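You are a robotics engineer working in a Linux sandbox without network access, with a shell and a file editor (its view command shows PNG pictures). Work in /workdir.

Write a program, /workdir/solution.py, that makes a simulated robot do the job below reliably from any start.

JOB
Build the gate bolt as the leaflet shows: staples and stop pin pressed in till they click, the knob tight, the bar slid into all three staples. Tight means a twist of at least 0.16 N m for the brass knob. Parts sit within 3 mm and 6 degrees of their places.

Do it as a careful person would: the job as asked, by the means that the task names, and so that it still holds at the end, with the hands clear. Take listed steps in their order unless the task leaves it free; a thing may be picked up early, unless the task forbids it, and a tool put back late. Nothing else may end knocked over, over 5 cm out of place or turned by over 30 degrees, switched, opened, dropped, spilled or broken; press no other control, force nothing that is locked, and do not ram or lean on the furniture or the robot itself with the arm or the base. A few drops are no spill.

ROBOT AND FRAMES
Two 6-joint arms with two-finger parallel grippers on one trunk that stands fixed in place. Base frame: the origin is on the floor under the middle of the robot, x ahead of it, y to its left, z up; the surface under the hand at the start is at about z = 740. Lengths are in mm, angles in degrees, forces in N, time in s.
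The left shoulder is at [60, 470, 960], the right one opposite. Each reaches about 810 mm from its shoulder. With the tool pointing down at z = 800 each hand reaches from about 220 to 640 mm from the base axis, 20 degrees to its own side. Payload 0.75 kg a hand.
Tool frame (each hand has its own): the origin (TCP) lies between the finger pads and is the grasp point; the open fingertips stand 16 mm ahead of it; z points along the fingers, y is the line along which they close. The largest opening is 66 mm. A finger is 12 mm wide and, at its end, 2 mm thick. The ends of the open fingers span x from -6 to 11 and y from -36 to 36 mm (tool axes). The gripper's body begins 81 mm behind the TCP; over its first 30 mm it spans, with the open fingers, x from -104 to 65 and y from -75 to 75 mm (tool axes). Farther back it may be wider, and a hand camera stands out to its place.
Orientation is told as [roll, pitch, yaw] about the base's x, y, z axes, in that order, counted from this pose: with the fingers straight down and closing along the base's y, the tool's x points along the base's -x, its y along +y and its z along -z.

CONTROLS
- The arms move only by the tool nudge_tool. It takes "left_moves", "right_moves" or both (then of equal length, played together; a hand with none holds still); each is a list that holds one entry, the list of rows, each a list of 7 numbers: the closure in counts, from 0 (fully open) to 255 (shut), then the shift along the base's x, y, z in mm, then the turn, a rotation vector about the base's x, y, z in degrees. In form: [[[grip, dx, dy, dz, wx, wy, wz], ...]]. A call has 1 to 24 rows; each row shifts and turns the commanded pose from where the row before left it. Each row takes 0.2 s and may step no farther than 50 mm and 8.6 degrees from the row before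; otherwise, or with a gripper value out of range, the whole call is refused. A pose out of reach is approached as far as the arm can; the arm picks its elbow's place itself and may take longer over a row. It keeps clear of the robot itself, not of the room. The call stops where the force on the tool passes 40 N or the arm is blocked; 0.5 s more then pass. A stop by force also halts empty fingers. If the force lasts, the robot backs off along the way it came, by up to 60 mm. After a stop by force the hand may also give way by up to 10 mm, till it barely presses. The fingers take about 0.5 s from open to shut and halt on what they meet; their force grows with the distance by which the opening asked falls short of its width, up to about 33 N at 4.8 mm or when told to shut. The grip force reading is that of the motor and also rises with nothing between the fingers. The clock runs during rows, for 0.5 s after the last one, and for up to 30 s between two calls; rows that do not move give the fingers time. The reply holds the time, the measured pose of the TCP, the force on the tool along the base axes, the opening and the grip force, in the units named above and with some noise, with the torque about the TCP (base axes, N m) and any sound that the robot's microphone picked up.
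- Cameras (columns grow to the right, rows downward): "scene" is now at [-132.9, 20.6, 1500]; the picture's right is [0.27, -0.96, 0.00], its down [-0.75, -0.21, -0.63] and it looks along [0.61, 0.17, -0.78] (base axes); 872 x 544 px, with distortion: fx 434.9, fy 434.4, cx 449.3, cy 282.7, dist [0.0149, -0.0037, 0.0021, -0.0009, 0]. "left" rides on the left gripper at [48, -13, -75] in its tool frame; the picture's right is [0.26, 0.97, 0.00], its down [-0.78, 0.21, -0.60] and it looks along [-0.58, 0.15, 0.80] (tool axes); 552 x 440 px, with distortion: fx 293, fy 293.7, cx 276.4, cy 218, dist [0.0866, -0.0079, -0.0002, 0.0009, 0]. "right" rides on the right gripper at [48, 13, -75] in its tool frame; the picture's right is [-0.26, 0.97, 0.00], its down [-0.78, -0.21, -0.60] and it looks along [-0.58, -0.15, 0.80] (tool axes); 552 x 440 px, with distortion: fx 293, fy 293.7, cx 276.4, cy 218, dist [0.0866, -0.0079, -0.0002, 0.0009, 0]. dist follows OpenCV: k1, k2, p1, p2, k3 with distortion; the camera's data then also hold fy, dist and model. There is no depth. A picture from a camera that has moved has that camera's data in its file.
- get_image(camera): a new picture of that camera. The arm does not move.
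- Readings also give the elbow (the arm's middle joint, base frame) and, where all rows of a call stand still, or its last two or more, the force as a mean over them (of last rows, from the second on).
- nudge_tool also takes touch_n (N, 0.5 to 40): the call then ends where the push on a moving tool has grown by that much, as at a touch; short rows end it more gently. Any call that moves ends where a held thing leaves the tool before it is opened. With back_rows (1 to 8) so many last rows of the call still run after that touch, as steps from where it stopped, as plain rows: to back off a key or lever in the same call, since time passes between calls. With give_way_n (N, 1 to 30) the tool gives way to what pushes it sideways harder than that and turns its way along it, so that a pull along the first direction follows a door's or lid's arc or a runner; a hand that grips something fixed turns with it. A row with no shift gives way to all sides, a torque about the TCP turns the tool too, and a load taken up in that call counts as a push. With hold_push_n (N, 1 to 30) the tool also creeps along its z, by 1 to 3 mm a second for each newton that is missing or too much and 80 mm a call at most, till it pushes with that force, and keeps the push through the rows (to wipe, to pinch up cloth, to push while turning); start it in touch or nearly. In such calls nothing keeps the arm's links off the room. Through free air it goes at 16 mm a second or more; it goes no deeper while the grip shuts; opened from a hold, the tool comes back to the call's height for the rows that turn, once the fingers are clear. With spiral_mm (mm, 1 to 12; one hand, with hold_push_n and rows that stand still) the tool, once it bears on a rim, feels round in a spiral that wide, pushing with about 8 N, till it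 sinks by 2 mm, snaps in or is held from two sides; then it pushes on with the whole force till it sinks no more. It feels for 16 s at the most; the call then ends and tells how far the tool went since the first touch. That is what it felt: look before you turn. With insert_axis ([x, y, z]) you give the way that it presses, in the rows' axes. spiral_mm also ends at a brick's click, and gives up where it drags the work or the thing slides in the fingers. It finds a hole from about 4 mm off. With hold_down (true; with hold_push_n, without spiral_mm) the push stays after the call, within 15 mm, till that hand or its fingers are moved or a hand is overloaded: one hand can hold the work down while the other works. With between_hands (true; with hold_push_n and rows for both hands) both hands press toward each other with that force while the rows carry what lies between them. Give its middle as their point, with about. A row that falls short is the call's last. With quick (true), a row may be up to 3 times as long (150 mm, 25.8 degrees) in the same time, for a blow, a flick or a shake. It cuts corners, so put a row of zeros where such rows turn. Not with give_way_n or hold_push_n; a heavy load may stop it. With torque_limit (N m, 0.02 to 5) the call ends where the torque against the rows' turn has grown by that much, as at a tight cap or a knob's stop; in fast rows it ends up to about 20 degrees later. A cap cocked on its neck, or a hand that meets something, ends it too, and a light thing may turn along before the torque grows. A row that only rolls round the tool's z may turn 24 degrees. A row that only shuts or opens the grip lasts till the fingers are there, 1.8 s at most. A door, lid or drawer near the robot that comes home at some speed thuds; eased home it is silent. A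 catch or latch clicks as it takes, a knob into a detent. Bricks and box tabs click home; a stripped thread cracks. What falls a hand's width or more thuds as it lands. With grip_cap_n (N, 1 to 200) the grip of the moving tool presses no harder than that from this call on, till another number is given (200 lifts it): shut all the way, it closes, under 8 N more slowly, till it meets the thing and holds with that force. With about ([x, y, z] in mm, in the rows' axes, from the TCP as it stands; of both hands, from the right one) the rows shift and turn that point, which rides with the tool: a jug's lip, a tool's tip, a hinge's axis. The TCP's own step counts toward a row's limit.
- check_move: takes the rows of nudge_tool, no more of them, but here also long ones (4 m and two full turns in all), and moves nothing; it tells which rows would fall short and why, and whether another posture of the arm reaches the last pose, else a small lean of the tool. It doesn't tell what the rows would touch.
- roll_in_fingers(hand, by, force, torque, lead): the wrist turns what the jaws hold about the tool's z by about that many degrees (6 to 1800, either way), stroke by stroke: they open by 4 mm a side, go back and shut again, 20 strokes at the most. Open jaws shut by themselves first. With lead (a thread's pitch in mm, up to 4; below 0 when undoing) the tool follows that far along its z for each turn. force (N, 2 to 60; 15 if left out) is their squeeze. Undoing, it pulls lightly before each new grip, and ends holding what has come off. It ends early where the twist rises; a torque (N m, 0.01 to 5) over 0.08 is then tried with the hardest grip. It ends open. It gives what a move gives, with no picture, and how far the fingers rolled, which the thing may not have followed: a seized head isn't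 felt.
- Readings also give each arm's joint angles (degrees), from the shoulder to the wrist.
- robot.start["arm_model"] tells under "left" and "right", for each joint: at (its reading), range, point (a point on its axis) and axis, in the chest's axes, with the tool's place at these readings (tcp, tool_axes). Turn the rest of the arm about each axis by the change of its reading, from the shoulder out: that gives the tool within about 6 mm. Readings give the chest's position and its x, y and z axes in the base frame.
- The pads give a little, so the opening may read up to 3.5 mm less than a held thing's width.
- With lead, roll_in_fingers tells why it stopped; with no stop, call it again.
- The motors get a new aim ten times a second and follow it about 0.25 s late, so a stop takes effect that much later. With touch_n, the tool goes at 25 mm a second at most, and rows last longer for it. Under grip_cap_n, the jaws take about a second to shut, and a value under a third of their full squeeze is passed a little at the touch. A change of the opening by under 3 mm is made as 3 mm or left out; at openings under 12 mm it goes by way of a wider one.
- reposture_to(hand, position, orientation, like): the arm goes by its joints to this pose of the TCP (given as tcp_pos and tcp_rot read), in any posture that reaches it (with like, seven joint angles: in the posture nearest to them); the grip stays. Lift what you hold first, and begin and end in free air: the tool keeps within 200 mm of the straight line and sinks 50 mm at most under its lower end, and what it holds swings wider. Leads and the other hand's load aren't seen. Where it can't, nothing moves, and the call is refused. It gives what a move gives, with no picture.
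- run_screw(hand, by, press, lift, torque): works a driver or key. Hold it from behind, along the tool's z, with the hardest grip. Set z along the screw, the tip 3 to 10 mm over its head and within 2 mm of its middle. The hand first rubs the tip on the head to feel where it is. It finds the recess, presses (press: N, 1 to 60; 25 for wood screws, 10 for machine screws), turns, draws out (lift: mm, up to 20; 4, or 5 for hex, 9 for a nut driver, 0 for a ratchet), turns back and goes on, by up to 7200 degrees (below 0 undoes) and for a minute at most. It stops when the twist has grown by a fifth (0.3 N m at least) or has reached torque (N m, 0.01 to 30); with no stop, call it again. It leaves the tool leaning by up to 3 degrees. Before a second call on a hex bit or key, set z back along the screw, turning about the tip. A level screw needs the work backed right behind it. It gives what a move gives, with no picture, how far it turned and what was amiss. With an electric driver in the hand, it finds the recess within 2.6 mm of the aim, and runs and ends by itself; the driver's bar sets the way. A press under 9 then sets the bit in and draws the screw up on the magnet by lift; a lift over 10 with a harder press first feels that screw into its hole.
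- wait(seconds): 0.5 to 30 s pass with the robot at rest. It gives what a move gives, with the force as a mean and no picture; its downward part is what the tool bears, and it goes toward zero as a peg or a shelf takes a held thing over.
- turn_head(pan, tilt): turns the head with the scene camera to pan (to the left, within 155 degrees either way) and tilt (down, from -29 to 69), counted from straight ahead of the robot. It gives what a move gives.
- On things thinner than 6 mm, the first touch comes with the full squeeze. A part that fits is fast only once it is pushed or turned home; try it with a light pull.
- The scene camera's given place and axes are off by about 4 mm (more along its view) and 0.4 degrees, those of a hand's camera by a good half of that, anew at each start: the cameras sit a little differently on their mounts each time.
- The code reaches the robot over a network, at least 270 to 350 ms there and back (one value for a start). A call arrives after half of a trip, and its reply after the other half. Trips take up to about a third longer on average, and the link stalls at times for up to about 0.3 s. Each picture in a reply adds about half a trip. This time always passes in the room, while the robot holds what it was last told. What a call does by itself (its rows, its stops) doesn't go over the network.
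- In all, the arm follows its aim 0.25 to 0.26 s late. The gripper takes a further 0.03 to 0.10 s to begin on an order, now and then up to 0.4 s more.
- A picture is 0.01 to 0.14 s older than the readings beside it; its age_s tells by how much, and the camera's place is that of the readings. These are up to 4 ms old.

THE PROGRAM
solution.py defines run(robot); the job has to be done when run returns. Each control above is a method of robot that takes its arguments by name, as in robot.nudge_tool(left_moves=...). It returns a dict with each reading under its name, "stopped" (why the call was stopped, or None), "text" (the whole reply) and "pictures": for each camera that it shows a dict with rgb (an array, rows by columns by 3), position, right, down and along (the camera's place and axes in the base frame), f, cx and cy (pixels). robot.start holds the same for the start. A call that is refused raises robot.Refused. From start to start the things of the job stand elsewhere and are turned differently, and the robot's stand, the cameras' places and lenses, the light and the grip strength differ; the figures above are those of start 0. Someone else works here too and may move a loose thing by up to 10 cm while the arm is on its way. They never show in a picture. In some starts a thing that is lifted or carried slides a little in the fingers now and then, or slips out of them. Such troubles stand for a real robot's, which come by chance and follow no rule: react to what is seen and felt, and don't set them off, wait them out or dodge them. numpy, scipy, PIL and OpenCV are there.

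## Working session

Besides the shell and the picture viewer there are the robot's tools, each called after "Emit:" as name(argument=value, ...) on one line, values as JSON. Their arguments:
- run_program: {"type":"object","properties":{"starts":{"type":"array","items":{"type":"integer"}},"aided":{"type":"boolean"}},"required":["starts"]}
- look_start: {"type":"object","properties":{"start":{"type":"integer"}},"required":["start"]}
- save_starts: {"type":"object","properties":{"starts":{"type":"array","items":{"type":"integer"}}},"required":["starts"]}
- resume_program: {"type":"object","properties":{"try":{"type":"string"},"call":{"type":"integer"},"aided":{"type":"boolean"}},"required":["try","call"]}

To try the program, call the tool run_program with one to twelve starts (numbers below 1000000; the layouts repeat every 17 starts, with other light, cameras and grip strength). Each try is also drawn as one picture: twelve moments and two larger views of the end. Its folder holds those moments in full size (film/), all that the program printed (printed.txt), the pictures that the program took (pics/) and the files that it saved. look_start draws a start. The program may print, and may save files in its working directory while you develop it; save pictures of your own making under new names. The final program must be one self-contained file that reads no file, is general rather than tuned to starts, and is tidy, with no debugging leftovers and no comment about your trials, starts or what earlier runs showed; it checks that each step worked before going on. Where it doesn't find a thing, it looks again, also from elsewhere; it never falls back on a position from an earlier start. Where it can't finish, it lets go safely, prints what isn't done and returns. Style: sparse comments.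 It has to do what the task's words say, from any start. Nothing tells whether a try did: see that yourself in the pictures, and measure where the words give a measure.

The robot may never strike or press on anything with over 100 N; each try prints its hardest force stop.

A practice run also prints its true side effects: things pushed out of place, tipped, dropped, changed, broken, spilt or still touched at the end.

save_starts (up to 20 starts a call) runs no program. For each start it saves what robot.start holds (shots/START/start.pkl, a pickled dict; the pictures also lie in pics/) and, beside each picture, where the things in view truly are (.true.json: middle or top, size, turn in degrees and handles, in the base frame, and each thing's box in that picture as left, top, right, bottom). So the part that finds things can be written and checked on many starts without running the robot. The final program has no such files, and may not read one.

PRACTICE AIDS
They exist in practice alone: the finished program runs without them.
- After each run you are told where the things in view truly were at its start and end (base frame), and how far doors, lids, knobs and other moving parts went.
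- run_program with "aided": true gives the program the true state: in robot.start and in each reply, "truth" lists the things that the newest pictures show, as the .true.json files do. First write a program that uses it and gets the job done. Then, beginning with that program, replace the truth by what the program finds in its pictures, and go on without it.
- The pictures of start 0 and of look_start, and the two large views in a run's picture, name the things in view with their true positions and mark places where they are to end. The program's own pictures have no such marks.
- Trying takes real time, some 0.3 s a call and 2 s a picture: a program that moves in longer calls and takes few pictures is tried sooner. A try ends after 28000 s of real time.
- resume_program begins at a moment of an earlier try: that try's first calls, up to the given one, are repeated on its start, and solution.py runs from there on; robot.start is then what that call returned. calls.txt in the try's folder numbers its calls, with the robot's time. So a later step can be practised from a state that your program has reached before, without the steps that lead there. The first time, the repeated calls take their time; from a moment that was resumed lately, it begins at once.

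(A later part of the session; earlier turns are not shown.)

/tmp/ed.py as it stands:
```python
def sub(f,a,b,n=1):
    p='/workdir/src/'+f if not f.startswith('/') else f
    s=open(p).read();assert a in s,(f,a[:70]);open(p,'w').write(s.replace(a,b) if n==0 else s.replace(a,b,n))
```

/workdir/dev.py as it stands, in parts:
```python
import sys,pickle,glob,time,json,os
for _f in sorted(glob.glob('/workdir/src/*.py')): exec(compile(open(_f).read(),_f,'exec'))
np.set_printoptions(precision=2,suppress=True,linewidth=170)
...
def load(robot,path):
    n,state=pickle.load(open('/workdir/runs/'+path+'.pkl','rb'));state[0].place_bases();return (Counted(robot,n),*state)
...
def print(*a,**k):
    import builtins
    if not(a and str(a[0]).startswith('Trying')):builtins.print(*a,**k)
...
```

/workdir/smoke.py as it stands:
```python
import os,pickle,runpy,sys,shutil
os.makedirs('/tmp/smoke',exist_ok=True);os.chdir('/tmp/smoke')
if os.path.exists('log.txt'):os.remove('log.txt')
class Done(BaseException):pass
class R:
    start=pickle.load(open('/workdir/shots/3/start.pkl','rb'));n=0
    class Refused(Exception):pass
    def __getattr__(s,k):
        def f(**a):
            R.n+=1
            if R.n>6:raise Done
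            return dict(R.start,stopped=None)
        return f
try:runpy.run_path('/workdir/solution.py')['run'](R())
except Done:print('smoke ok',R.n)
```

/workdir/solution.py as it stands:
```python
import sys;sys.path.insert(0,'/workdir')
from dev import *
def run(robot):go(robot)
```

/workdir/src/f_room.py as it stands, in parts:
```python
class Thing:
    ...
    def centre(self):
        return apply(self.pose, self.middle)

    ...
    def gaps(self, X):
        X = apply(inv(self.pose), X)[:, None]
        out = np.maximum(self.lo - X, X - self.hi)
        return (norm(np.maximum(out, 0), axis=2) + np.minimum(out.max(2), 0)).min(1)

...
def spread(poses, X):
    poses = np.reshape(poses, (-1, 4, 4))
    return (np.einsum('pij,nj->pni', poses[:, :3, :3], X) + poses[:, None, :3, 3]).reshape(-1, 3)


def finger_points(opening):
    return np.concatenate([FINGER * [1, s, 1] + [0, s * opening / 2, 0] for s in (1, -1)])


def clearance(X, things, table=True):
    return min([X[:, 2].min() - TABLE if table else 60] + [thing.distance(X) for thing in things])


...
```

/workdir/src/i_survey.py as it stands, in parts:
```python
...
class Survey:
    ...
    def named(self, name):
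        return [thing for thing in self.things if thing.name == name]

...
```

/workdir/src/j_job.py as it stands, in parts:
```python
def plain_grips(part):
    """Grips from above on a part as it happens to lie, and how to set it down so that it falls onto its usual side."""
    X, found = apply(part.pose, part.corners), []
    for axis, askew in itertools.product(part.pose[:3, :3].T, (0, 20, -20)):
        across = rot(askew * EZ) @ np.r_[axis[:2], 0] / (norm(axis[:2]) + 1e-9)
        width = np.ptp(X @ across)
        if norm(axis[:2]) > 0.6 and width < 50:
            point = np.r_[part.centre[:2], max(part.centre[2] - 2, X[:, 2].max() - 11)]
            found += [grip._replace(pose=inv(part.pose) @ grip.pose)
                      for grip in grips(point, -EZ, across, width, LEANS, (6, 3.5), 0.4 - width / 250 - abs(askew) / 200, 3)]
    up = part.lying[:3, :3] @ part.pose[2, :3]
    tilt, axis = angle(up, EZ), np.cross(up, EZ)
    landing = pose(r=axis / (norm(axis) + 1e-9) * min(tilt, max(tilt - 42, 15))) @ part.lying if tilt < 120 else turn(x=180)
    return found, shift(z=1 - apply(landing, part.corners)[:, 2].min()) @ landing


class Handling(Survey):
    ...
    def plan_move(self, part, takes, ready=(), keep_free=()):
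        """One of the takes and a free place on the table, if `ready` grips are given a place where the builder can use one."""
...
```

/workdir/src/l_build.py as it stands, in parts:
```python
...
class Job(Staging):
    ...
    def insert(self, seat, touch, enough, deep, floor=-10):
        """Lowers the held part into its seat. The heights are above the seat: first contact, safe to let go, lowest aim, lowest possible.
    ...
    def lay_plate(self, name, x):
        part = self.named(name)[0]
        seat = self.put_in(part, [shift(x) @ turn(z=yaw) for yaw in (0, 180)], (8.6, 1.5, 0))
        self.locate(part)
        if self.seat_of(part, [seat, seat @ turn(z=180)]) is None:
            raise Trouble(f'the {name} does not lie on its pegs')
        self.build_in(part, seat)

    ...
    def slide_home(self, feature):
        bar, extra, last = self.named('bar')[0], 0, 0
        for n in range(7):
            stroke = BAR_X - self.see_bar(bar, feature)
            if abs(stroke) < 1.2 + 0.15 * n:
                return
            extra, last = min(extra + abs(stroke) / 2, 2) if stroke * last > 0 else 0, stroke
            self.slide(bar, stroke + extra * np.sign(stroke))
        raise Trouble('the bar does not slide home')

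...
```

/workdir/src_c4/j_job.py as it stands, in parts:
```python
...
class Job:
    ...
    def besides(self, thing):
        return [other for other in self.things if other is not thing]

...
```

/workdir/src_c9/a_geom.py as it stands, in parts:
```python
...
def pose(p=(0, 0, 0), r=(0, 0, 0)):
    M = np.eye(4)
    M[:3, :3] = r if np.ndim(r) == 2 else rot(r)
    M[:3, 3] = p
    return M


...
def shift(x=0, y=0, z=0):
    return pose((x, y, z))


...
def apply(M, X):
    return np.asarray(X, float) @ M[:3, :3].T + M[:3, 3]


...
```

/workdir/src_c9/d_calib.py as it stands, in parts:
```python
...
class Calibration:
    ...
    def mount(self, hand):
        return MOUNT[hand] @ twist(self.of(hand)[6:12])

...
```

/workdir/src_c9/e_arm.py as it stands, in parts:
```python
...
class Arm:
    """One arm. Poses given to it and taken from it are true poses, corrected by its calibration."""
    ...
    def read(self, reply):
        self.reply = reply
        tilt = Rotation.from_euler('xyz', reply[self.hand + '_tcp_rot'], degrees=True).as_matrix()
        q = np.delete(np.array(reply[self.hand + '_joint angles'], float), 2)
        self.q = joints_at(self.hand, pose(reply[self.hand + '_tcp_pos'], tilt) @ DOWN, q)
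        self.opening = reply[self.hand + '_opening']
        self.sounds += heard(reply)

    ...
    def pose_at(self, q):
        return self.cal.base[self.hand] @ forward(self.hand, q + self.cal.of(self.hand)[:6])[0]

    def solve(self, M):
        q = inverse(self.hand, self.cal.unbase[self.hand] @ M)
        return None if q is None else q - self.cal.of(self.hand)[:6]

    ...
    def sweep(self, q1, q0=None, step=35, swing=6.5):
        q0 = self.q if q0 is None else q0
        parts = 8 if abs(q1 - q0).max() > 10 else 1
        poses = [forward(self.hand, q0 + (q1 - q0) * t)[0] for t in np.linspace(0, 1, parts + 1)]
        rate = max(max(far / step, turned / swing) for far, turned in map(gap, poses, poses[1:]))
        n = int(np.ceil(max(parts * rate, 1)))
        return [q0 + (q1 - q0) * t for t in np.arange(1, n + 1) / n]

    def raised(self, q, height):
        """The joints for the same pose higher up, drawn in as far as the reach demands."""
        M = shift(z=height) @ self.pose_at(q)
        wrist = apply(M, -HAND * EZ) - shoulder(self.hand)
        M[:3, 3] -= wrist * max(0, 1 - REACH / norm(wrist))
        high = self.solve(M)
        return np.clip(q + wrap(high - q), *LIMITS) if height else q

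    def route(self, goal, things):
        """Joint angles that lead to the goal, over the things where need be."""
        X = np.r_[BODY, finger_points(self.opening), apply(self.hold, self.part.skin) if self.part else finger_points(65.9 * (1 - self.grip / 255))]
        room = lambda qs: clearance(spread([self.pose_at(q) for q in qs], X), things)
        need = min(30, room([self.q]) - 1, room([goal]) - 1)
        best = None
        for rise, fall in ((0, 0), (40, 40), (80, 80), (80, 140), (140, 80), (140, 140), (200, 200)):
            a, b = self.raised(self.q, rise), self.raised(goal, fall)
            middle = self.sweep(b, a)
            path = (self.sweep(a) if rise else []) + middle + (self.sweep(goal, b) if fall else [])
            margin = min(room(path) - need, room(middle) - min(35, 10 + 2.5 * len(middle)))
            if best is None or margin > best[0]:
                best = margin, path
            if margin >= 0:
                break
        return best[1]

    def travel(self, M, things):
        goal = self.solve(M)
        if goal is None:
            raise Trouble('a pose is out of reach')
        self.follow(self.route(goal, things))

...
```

View /workdir/v/a.png

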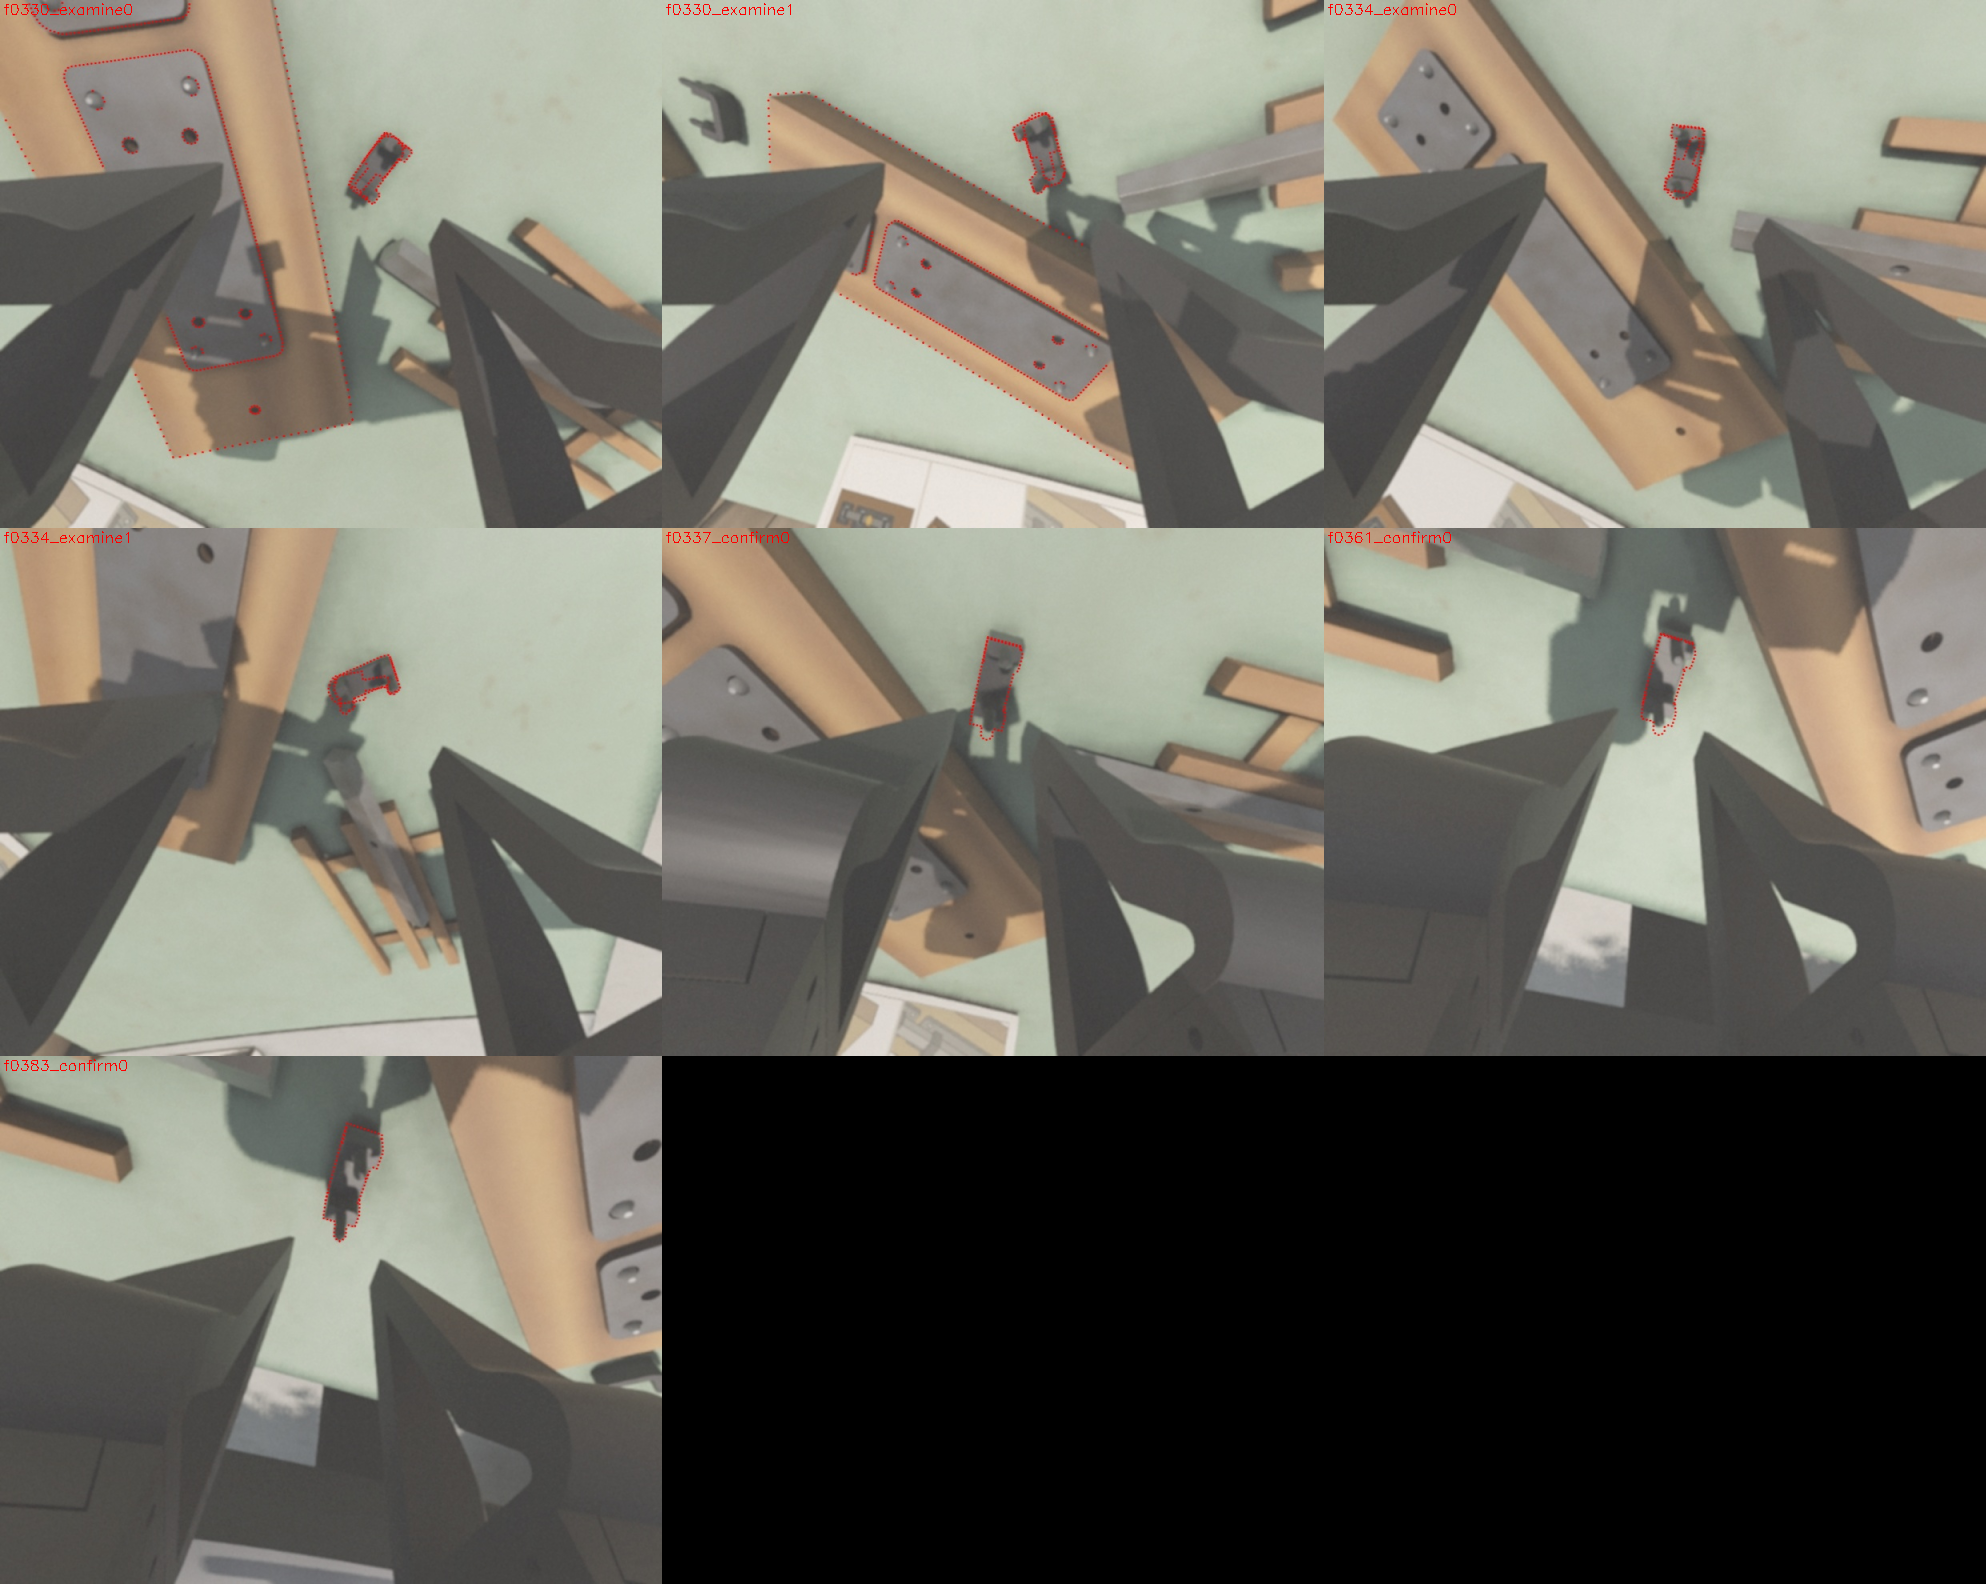

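```bash
cd /workdir && for d in runs/05[02]_start*; do awk -v d=$(basename $d) '/##### bring_the_bar_back/{p=1;printf "%s:",d} /##### press_the_stop/{p=0} p&&/see_bar/{printf " %s",$NF} p&&/> slide /{printf " (%s)",$NF} p&&/shove/{printf "[%s]",$NF}' $d/log.txt; grep FINAL $d/log.txt | grep -oE "'(bar|knob)', \[[^]]*\]" | tr '\n' ' '; echo; done; W=170 ./L 052_start78 'let_go|travel|review|recover|settle|open_to' | grep -B32 'TROUBLE 304' | grep -v 'fit\[2'
```

```text
050_start52: 23.39 (-3.39)[7.80] 21.68 (-2.51)[6.95] 20.60'bar', [20.6, 0.8, 11.0] 'knob', [3.1, 0.4, 29.0] 
050_start53: 18.65 (1.35)[5.91] 18.92'bar', [19.4, -0.6, 11.0] 'knob', [1.0, 0.2, 29.0] 
050_start54: 17.26 (2.74)[7.24] 19.81'bar', [20.0, -0.4, 11.0] 'knob', [2.0, -0.1, 29.0] 
'bar', [19.0, 0.7, 11.0] 'knob', [169.8, -221.2, -756.0] 
050_start56: 19.41'bar', [19.8, -0.3, 11.0] 'knob', [1.4, -0.1, 29.0] 
050_start59: 20.01'bar', [19.8, -0.4, 11.0] 'knob', [2.1, 0.8, 29.0] 
050_start60: 16.10 (3.90)[8.53] 19.85'bar', [19.1, -0.3, 11.0] 'knob', [1.0, 0.1, 29.0] 
050_start62: 21.47 (-1.47)[5.89] 21.19'bar', [21.6, -0.1, 11.0] 'knob', [3.6, -0.0, 29.0] 
050_start63: 20.78'bar', [21.9, 0.3, 11.0] 'knob', [3.1, 0.4, 29.0] 
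'bar', [108.6, -151.1, -8.0] 'knob', [637.9, -17.5, -15.0] 
050_start66: 22.12 (-2.12)[6.86] 21.44 (-2.16)[6.61] 21.42'bar', [21.4, -0.3, 11.0] 'knob', [4.1, -0.3, 29.0] 
050_start67: 17.75 (2.25)[6.70] 18.53 (2.20)[7.90] 20.60'bar', [21.9, -0.9, 11.0] 'knob', [3.5, -0.7, 29.0] 
052_start68: 22.79 (-2.79)[7.56] 20.82'bar', [21.5, -0.7, 11.0] 'knob', [3.2, 0.1, 29.0] 
052_start69: 20.04'bar', [19.7, 0.0, 11.0] 'knob', [1.3, -0.5, 29.0] 
052_start70: 20.46'bar', [20.4, -0.5, 11.0] 'knob', [2.1, -0.6, 29.0] 
052_start71: 19.57'bar', [19.1, 0.3, 11.0] 'knob', [1.0, -0.1, 29.0] 
052_start72: 17.82 (2.18)[6.77] 19.12'bar', [19.0, -0.0, 11.0] 'knob', [1.0, 0.1, 29.0] 
052_start73: 22.16 (-2.16)[6.68] 20.71'bar', [21.4, -0.2, 11.0] 'knob', [3.6, 0.2, 29.0] 
'bar', [273.4, 229.6, -22.0] 
052_start75: 18.02 (1.98)[6.73] 19.06'bar', [19.0, 0.5, 11.0] 'knob', [0.9, 0.3, 29.0] 
052_start76: 21.81 (-1.81)[6.26] 21.24'bar', [22.0, 0.6, 11.0] 'knob', [4.2, 0.5, 29.0] 
052_start77: 20.65'bar', [21.1, -0.2, 11.0] 'knob', [3.0, 0.3, 29.0] 
052_start78: 21.10'bar', [21.0, 0.3, 11.0] 'knob', [3.0, 0.9, 29.0] 
052_start79: 19.28'bar', [19.1, -0.4, 11.0] 'knob', [1.4, 0.0, 29.0] 
198 > insert @[102. 0. 0.] 8.60 1.50 0
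     see_board s=0.73 [-0.4 -0.4 0.3 0.1 -0. 0. ]
  200-201 sight 
      fit[7]x2 s=0.78 n=294 d= [ 0.9 -0. 2.1 -2.4 -0. -0.1]
  204-212 creep @[496.9 93.4 782.7] [ 4.2 0.1 15.3] => 1.57 miss [-0.8 0.7 -1.6 0.9 0. 0.1] F[10.1, -8.6, -2.2] 
     see_board s=0.79 [ 0.1 -0.2 0. 0.1 0. -0.1]
  214-215 sight 
      fit[7]x2 s=0.76 n=294 d= [-0. -0. -0.1 -0.7 -0.1 0.1]
  219-229 creep @[495.1 92.5 782.8] [ 4.2 0.1 15.4] => 1.89 miss [-1.3 -0.1 -2. 0.6 0.3 -0.2] F[11.0, -8.9, -0.8] 
     see_board s=0.79 [-0.5 -1.1 -0.1 0.1 0. -0.4]
  232-233 sight 
      fit[7]x2 s=0.75 n=295 d= [ 0. 0. -0. -0.2 -0.1 0.1]
  242-249 creep @[496.2 93.9 782.6] [ 4.2 0.1 15.4] => 2.79 miss [ 0.3 0.5 -2.8 -0.2 0.6 0.1] F[3.1, -2.5, -0.6] 
     see_board s=0.76 [ 0.1 -0.1 0.1 0.1 -0. -0. ]
  251-252 sight 
      fit[7]x2 s=0.74 n=295 d= [ 0. 0. 0. 0. 0. -0.1]
  255-264 creep @[494.5 93.4 782.7] [ 4.2 0.1 15.4] => 2.71 miss [-0.5 -0.1 -4.3 0.2 -0.3 -0.2] F[-7.3, 6.4, -1.8] 
     see_board s=0.78 [-0.1 0.1 0.1 0. -0. -0. ]
  270-271 sight 
      fit[7]x2 s=0.74 n=295 d= [-0. -0. -0. -0. -0. 0.]
  273-287 creep @[491.4 92.6 782.9] [ 4.2 0.1 15.4] => 1.77 miss [-1.7 -0.7 -3.2 0.4 0.1 -0.3] F[-8.4, 9.0, -0.3] 
     see_board s=0.72 [-1.2 -4.3 -0.1 0. -0. -1.4]
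  291-292 sight 
      fit[7]x2 s=0.76 n=295 d= [ 0. 0. 0.3 0.4 0.4 -0. ]
  294-303 creep @[490.7 95.3 782.4] [ 4.3 0.1 15.2] => 2.31 miss [ 1.9 1.5 -2.6 -0.1 0.9 0.2] F[0.7, -0.6, -1.7] 
198-304 insert => !! the keeper plate does not go in cpu1.9
TROUBLE 304 lay_the_keeper_plate_on_its_pegs the keeper plate does not go in
```

```bash
cd /workdir && cat > /tmp/e3.py <<'E'
from ed import sub
import os,re;os.chdir('/workdir/src')
s=open('e_arm.py').read()
a=s.index('    def route(self');b=s.index('    def travel(')
s=s[:a]+'''    def levelled(self, q0, q1):
        """A sweep in which the height of the fingertips changes evenly."""
        path = [q0] + self.sweep(q1, q0)
        heights = np.array([apply(self.pose_at(q), TIP)[2] for q in path])
        errors = np.linspace(heights[0], heights[-1], len(path)) - heights
        return [self.raised(q, error) for q, error in zip(path[1:-1], errors[1:-1])] + [q1]

    def route(self, goal, things):
        """Joint angles that lead to the goal, over the things where need be. A part is carried low, so that it cannot fall far."""
        ends = np.r_[finger_points(self.opening), apply(self.hold, self.part.skin) if self.part else finger_points(65.9 * (1 - self.grip / 255))]

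        def room(path):
            poses = [self.pose_at(q) for q in path]
            return min(clearance(spread(poses, BODY), things), clearance(spread(poses, ends), things) + 12 * bool(self.part))

        lifts = {height: self.sweep(self.raised(self.q, height)) for height in (0, 20, 45, 80, 140, 200)}
        drops = {height: self.sweep(self.raised(goal, height), goal)[::-1] + [goal] for height in lifts}
        need, best = min(30, room([self.q]) - 1, room([goal]) - 1), None
        for rise, fall in sorted(itertools.product(lifts, drops), key=lambda pair: max(pair) + sum(pair)):
            lift, drop = lifts[rise] if rise else [], drops[fall][1:] if fall else []
            middle = (self.levelled if self.part else self.across)(lifts[rise][-1], drops[fall][0])
            margin = min(room(middle) - max(need, min(35, 10 + 2.5 * len(middle))), room(lift + middle[-1:] + drop) - need)
            if best is None or margin > best[0]:
                best = margin, lift + middle + drop
            if margin >= 0:
                break
        return best[1]

'''+s[b:]
s=s.replace("(self.levelled if self.part else self.across)","self.levelled")
open('e_arm.py','w').write(s)
sub('j_job.py','''        if norm(axis[:2]) > 0.6 and width < 50:
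            point = np.r_[part.centre[:2], max(part.centre[2] - 2, X[:, 2].max() - 11)]
''','''        point = np.r_[part.centre[:2], max(part.centre[2] - 2, X[:, 2].max() - 11)]
        if norm(axis[:2]) > 0.6 and width < 50 and part.gaps(point + 2 * EZ + np.outer(range(-25, 26), across)).min() < 0:
''')
sub('l_build.py','(8.6, 1.5, 0)','(8.6, 3.3, 0)')
sub('l_build.py','abs(stroke) < 1.2 + 0.15 * n','abs(stroke) < 1 + 0.2 * n')
sub('l_build.py','stroke + extra * np.sign(stroke)','stroke + (0.8 + extra) * np.sign(stroke)')
sub('l_build.py','min(extra + abs(stroke) / 2, 2) if','min(extra + abs(stroke) / 2, 1.5) if')
E
cd /tmp && python3 e3.py; cd /workdir; cat > /tmp/rt.py <<'E'
import sys;sys.path.insert(0,'/workdir')
from dev import *
import dev
dev.log=lambda *a:None
job=pickle.load(open('/workdir/runs/052_start74/ck_bring_the_board_within_reach.pkl','rb'))
job.robot.n=0
rng=np.random.default_rng(1)
arm=job.left
src=open('/workdir/src_c9/e_arm.py').read();ns=dict(globals());exec(src,ns);old=ns['Arm'].route
for name in('knob','keeper plate','bar','back plate','staple',None):
  for k in range(3):
    part=job.named(name or 'knob')[0]
    takes=[t for t in job.takes(part) if t[1] is arm]
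    if not takes:continue
    _,_,grip,landing=takes[k*2%len(takes)]
    plan=job.plan_move(part,[takes[k*2%len(takes)]],part.mount[:2],[job.board.at(shift(-100,100*k)@job.board.pose)])
    if not plan:continue
    arm.part,arm.hold,arm.opening=(part if name else None),inv(grip.pose),grip.width
    arm.q=arm.solve(shift(z=35)@part.pose@grip.pose);goal=arm.solve(shift(z=25)@plan[3]@landing@grip.pose)
    out=[]
    for f in(old,Arm.route):
        t=time.time();p=f(arm,goal,job.besides(part));t=time.time()-t
        h=np.array([apply(arm.pose_at(q),TIP)[2]-740 for q in p]);step=max(gap(arm.pose_at(a),arm.pose_at(b))[0] for a,b in zip(p,p[1:]))
        c=clearance(spread([arm.pose_at(q) for q in p],apply(arm.hold,part.skin)),job.besides(part))
        out.append(f'n{len(p)} h mean {h.mean():.0f} max {h.max():.0f} clear {c:.0f} step {step:.0f} dq {abs(np.diff(p,axis=0)).max():.0f} t{t:.2f} end{abs(p[-1]-goal).max():.1f}')
    print(name,' | '.join(out))
E
python3 /tmp/rt.py
```

```text
knob n21 h mean 76 max 85 clear 25 step 20 dq 6 t0.06 end0.0 | n18 h mean 50 max 65 clear 25 step 7 dq 6 t0.07 end0.0
knob n21 h mean 76 max 86 clear 25 step 20 dq 5 t0.06 end0.0 | n18 h mean 51 max 66 clear 25 step 7 dq 5 t0.07 end0.0
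knob n21 h mean 75 max 86 clear 25 step 20 dq 7 t0.06 end0.0 | n19 h mean 51 max 66 clear 25 step 7 dq 7 t0.07 end0.0
keeper plate n11 h mean 66 max 83 clear 25 step 30 dq 4 t0.04 end0.0 | n9 h mean 51 max 63 clear 20 step 30 dq 4 t0.07 end0.0
keeper plate n14 h mean 71 max 83 clear 25 step 32 dq 6 t0.04 end0.0 | n11 h mean 44 max 47 clear 25 step 32 dq 6 t0.04 end0.0
keeper plate n19 h mean 70 max 83 clear 25 step 34 dq 4 t0.08 end0.0 | n18 h mean 64 max 72 clear 25 step 34 dq 4 t0.17 end0.0
bar n15 h mean 72 max 86 clear 25 step 20 dq 6 t0.04 end0.0 | n12 h mean 46 max 50 clear 25 step 20 dq 6 t0.04 end0.0
bar n15 h mean 72 max 86 clear 25 step 20 dq 6 t0.04 end0.0 | n12 h mean 46 max 50 clear 25 step 20 dq 6 t0.04 end0.0
bar n15 h mean 72 max 87 clear 25 step 20 dq 4 t0.05 end0.0 | n12 h mean 48 max 51 clear 25 step 20 dq 4 t0.04 end0.0
staple n38 h mean 96 max 118 clear 25 step 27 dq 6 t0.26 end0.0 | n34 h mean 53 max 58 clear 25 step 20 dq 6 t0.23 end0.0
staple n35 h mean 87 max 119 clear 25 step 27 dq 7 t0.18 end0.0 | n31 h mean 56 max 74 clear 23 step 23 dq 8 t0.20 end0.0
staple n33 h mean 63 max 78 clear 25 step 20 dq 6 t0.12 end0.0 | n31 h mean 53 max 58 clear 25 step 20 dq 7 t0.16 end0.0
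None n21 h mean 76 max 85 clear 25 step 20 dq 6 t0.06 end0.0 | n19 h mean 59 max 65 clear 25 step 20 dq 6 t0.11 end0.0
None n21 h mean 76 max 86 clear 25 step 20 dq 5 t0.07 end0.0 | n19 h mean 59 max 66 clear 25 step 20 dq 5 t0.11 end0.0
None n21 h mean 75 max 86 clear 25 step 20 dq 7 t0.06 end0.0 | n19 h mean 59 max 66 clear 25 step 20 dq 7 t0.10 end0.0
```

```bash
cd /workdir && ls && wc -l src/* && cat build.sh && ./build.sh dev
```

```text
L
S
__pycache__
arm1.py
ba.py
build.sh
crop.py
data
dev.py
kin.py
lib0.py
mont.py
pics
plot.py
runs
shots
smoke.py
solution.py
src
src_c4
src_c5
src_c6
src_c7
src_c8
src_c9
src_old
start0
t1.pkl
t1.py
t2.pkl
t2.py
t3.pkl
t3.py
t4.py
t5.py
t8.pkl
v
vis0.py
vis1.py
   149 src/a_geom.py
    71 src/b_shapes.py
   206 src/c_vision.py
    85 src/d_calib.py
   237 src/e_arm.py
   148 src/f_room.py
   119 src/h_find.py
   283 src/i_survey.py
   287 src/j_job.py
   140 src/k_board.py
   337 src/l_build.py
  2062 total
#!/bin/bash
# build.sh dev | final
cd /workdir
if [ "$1" = dev ]; then printf "import sys;sys.path.insert(0,'/workdir')\nfrom dev import *\ndef run(robot):go(robot$2)\n" > solution.py
else cat src/*.py > solution.py; fi
python3 smoke.py
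smoke ok 7
```

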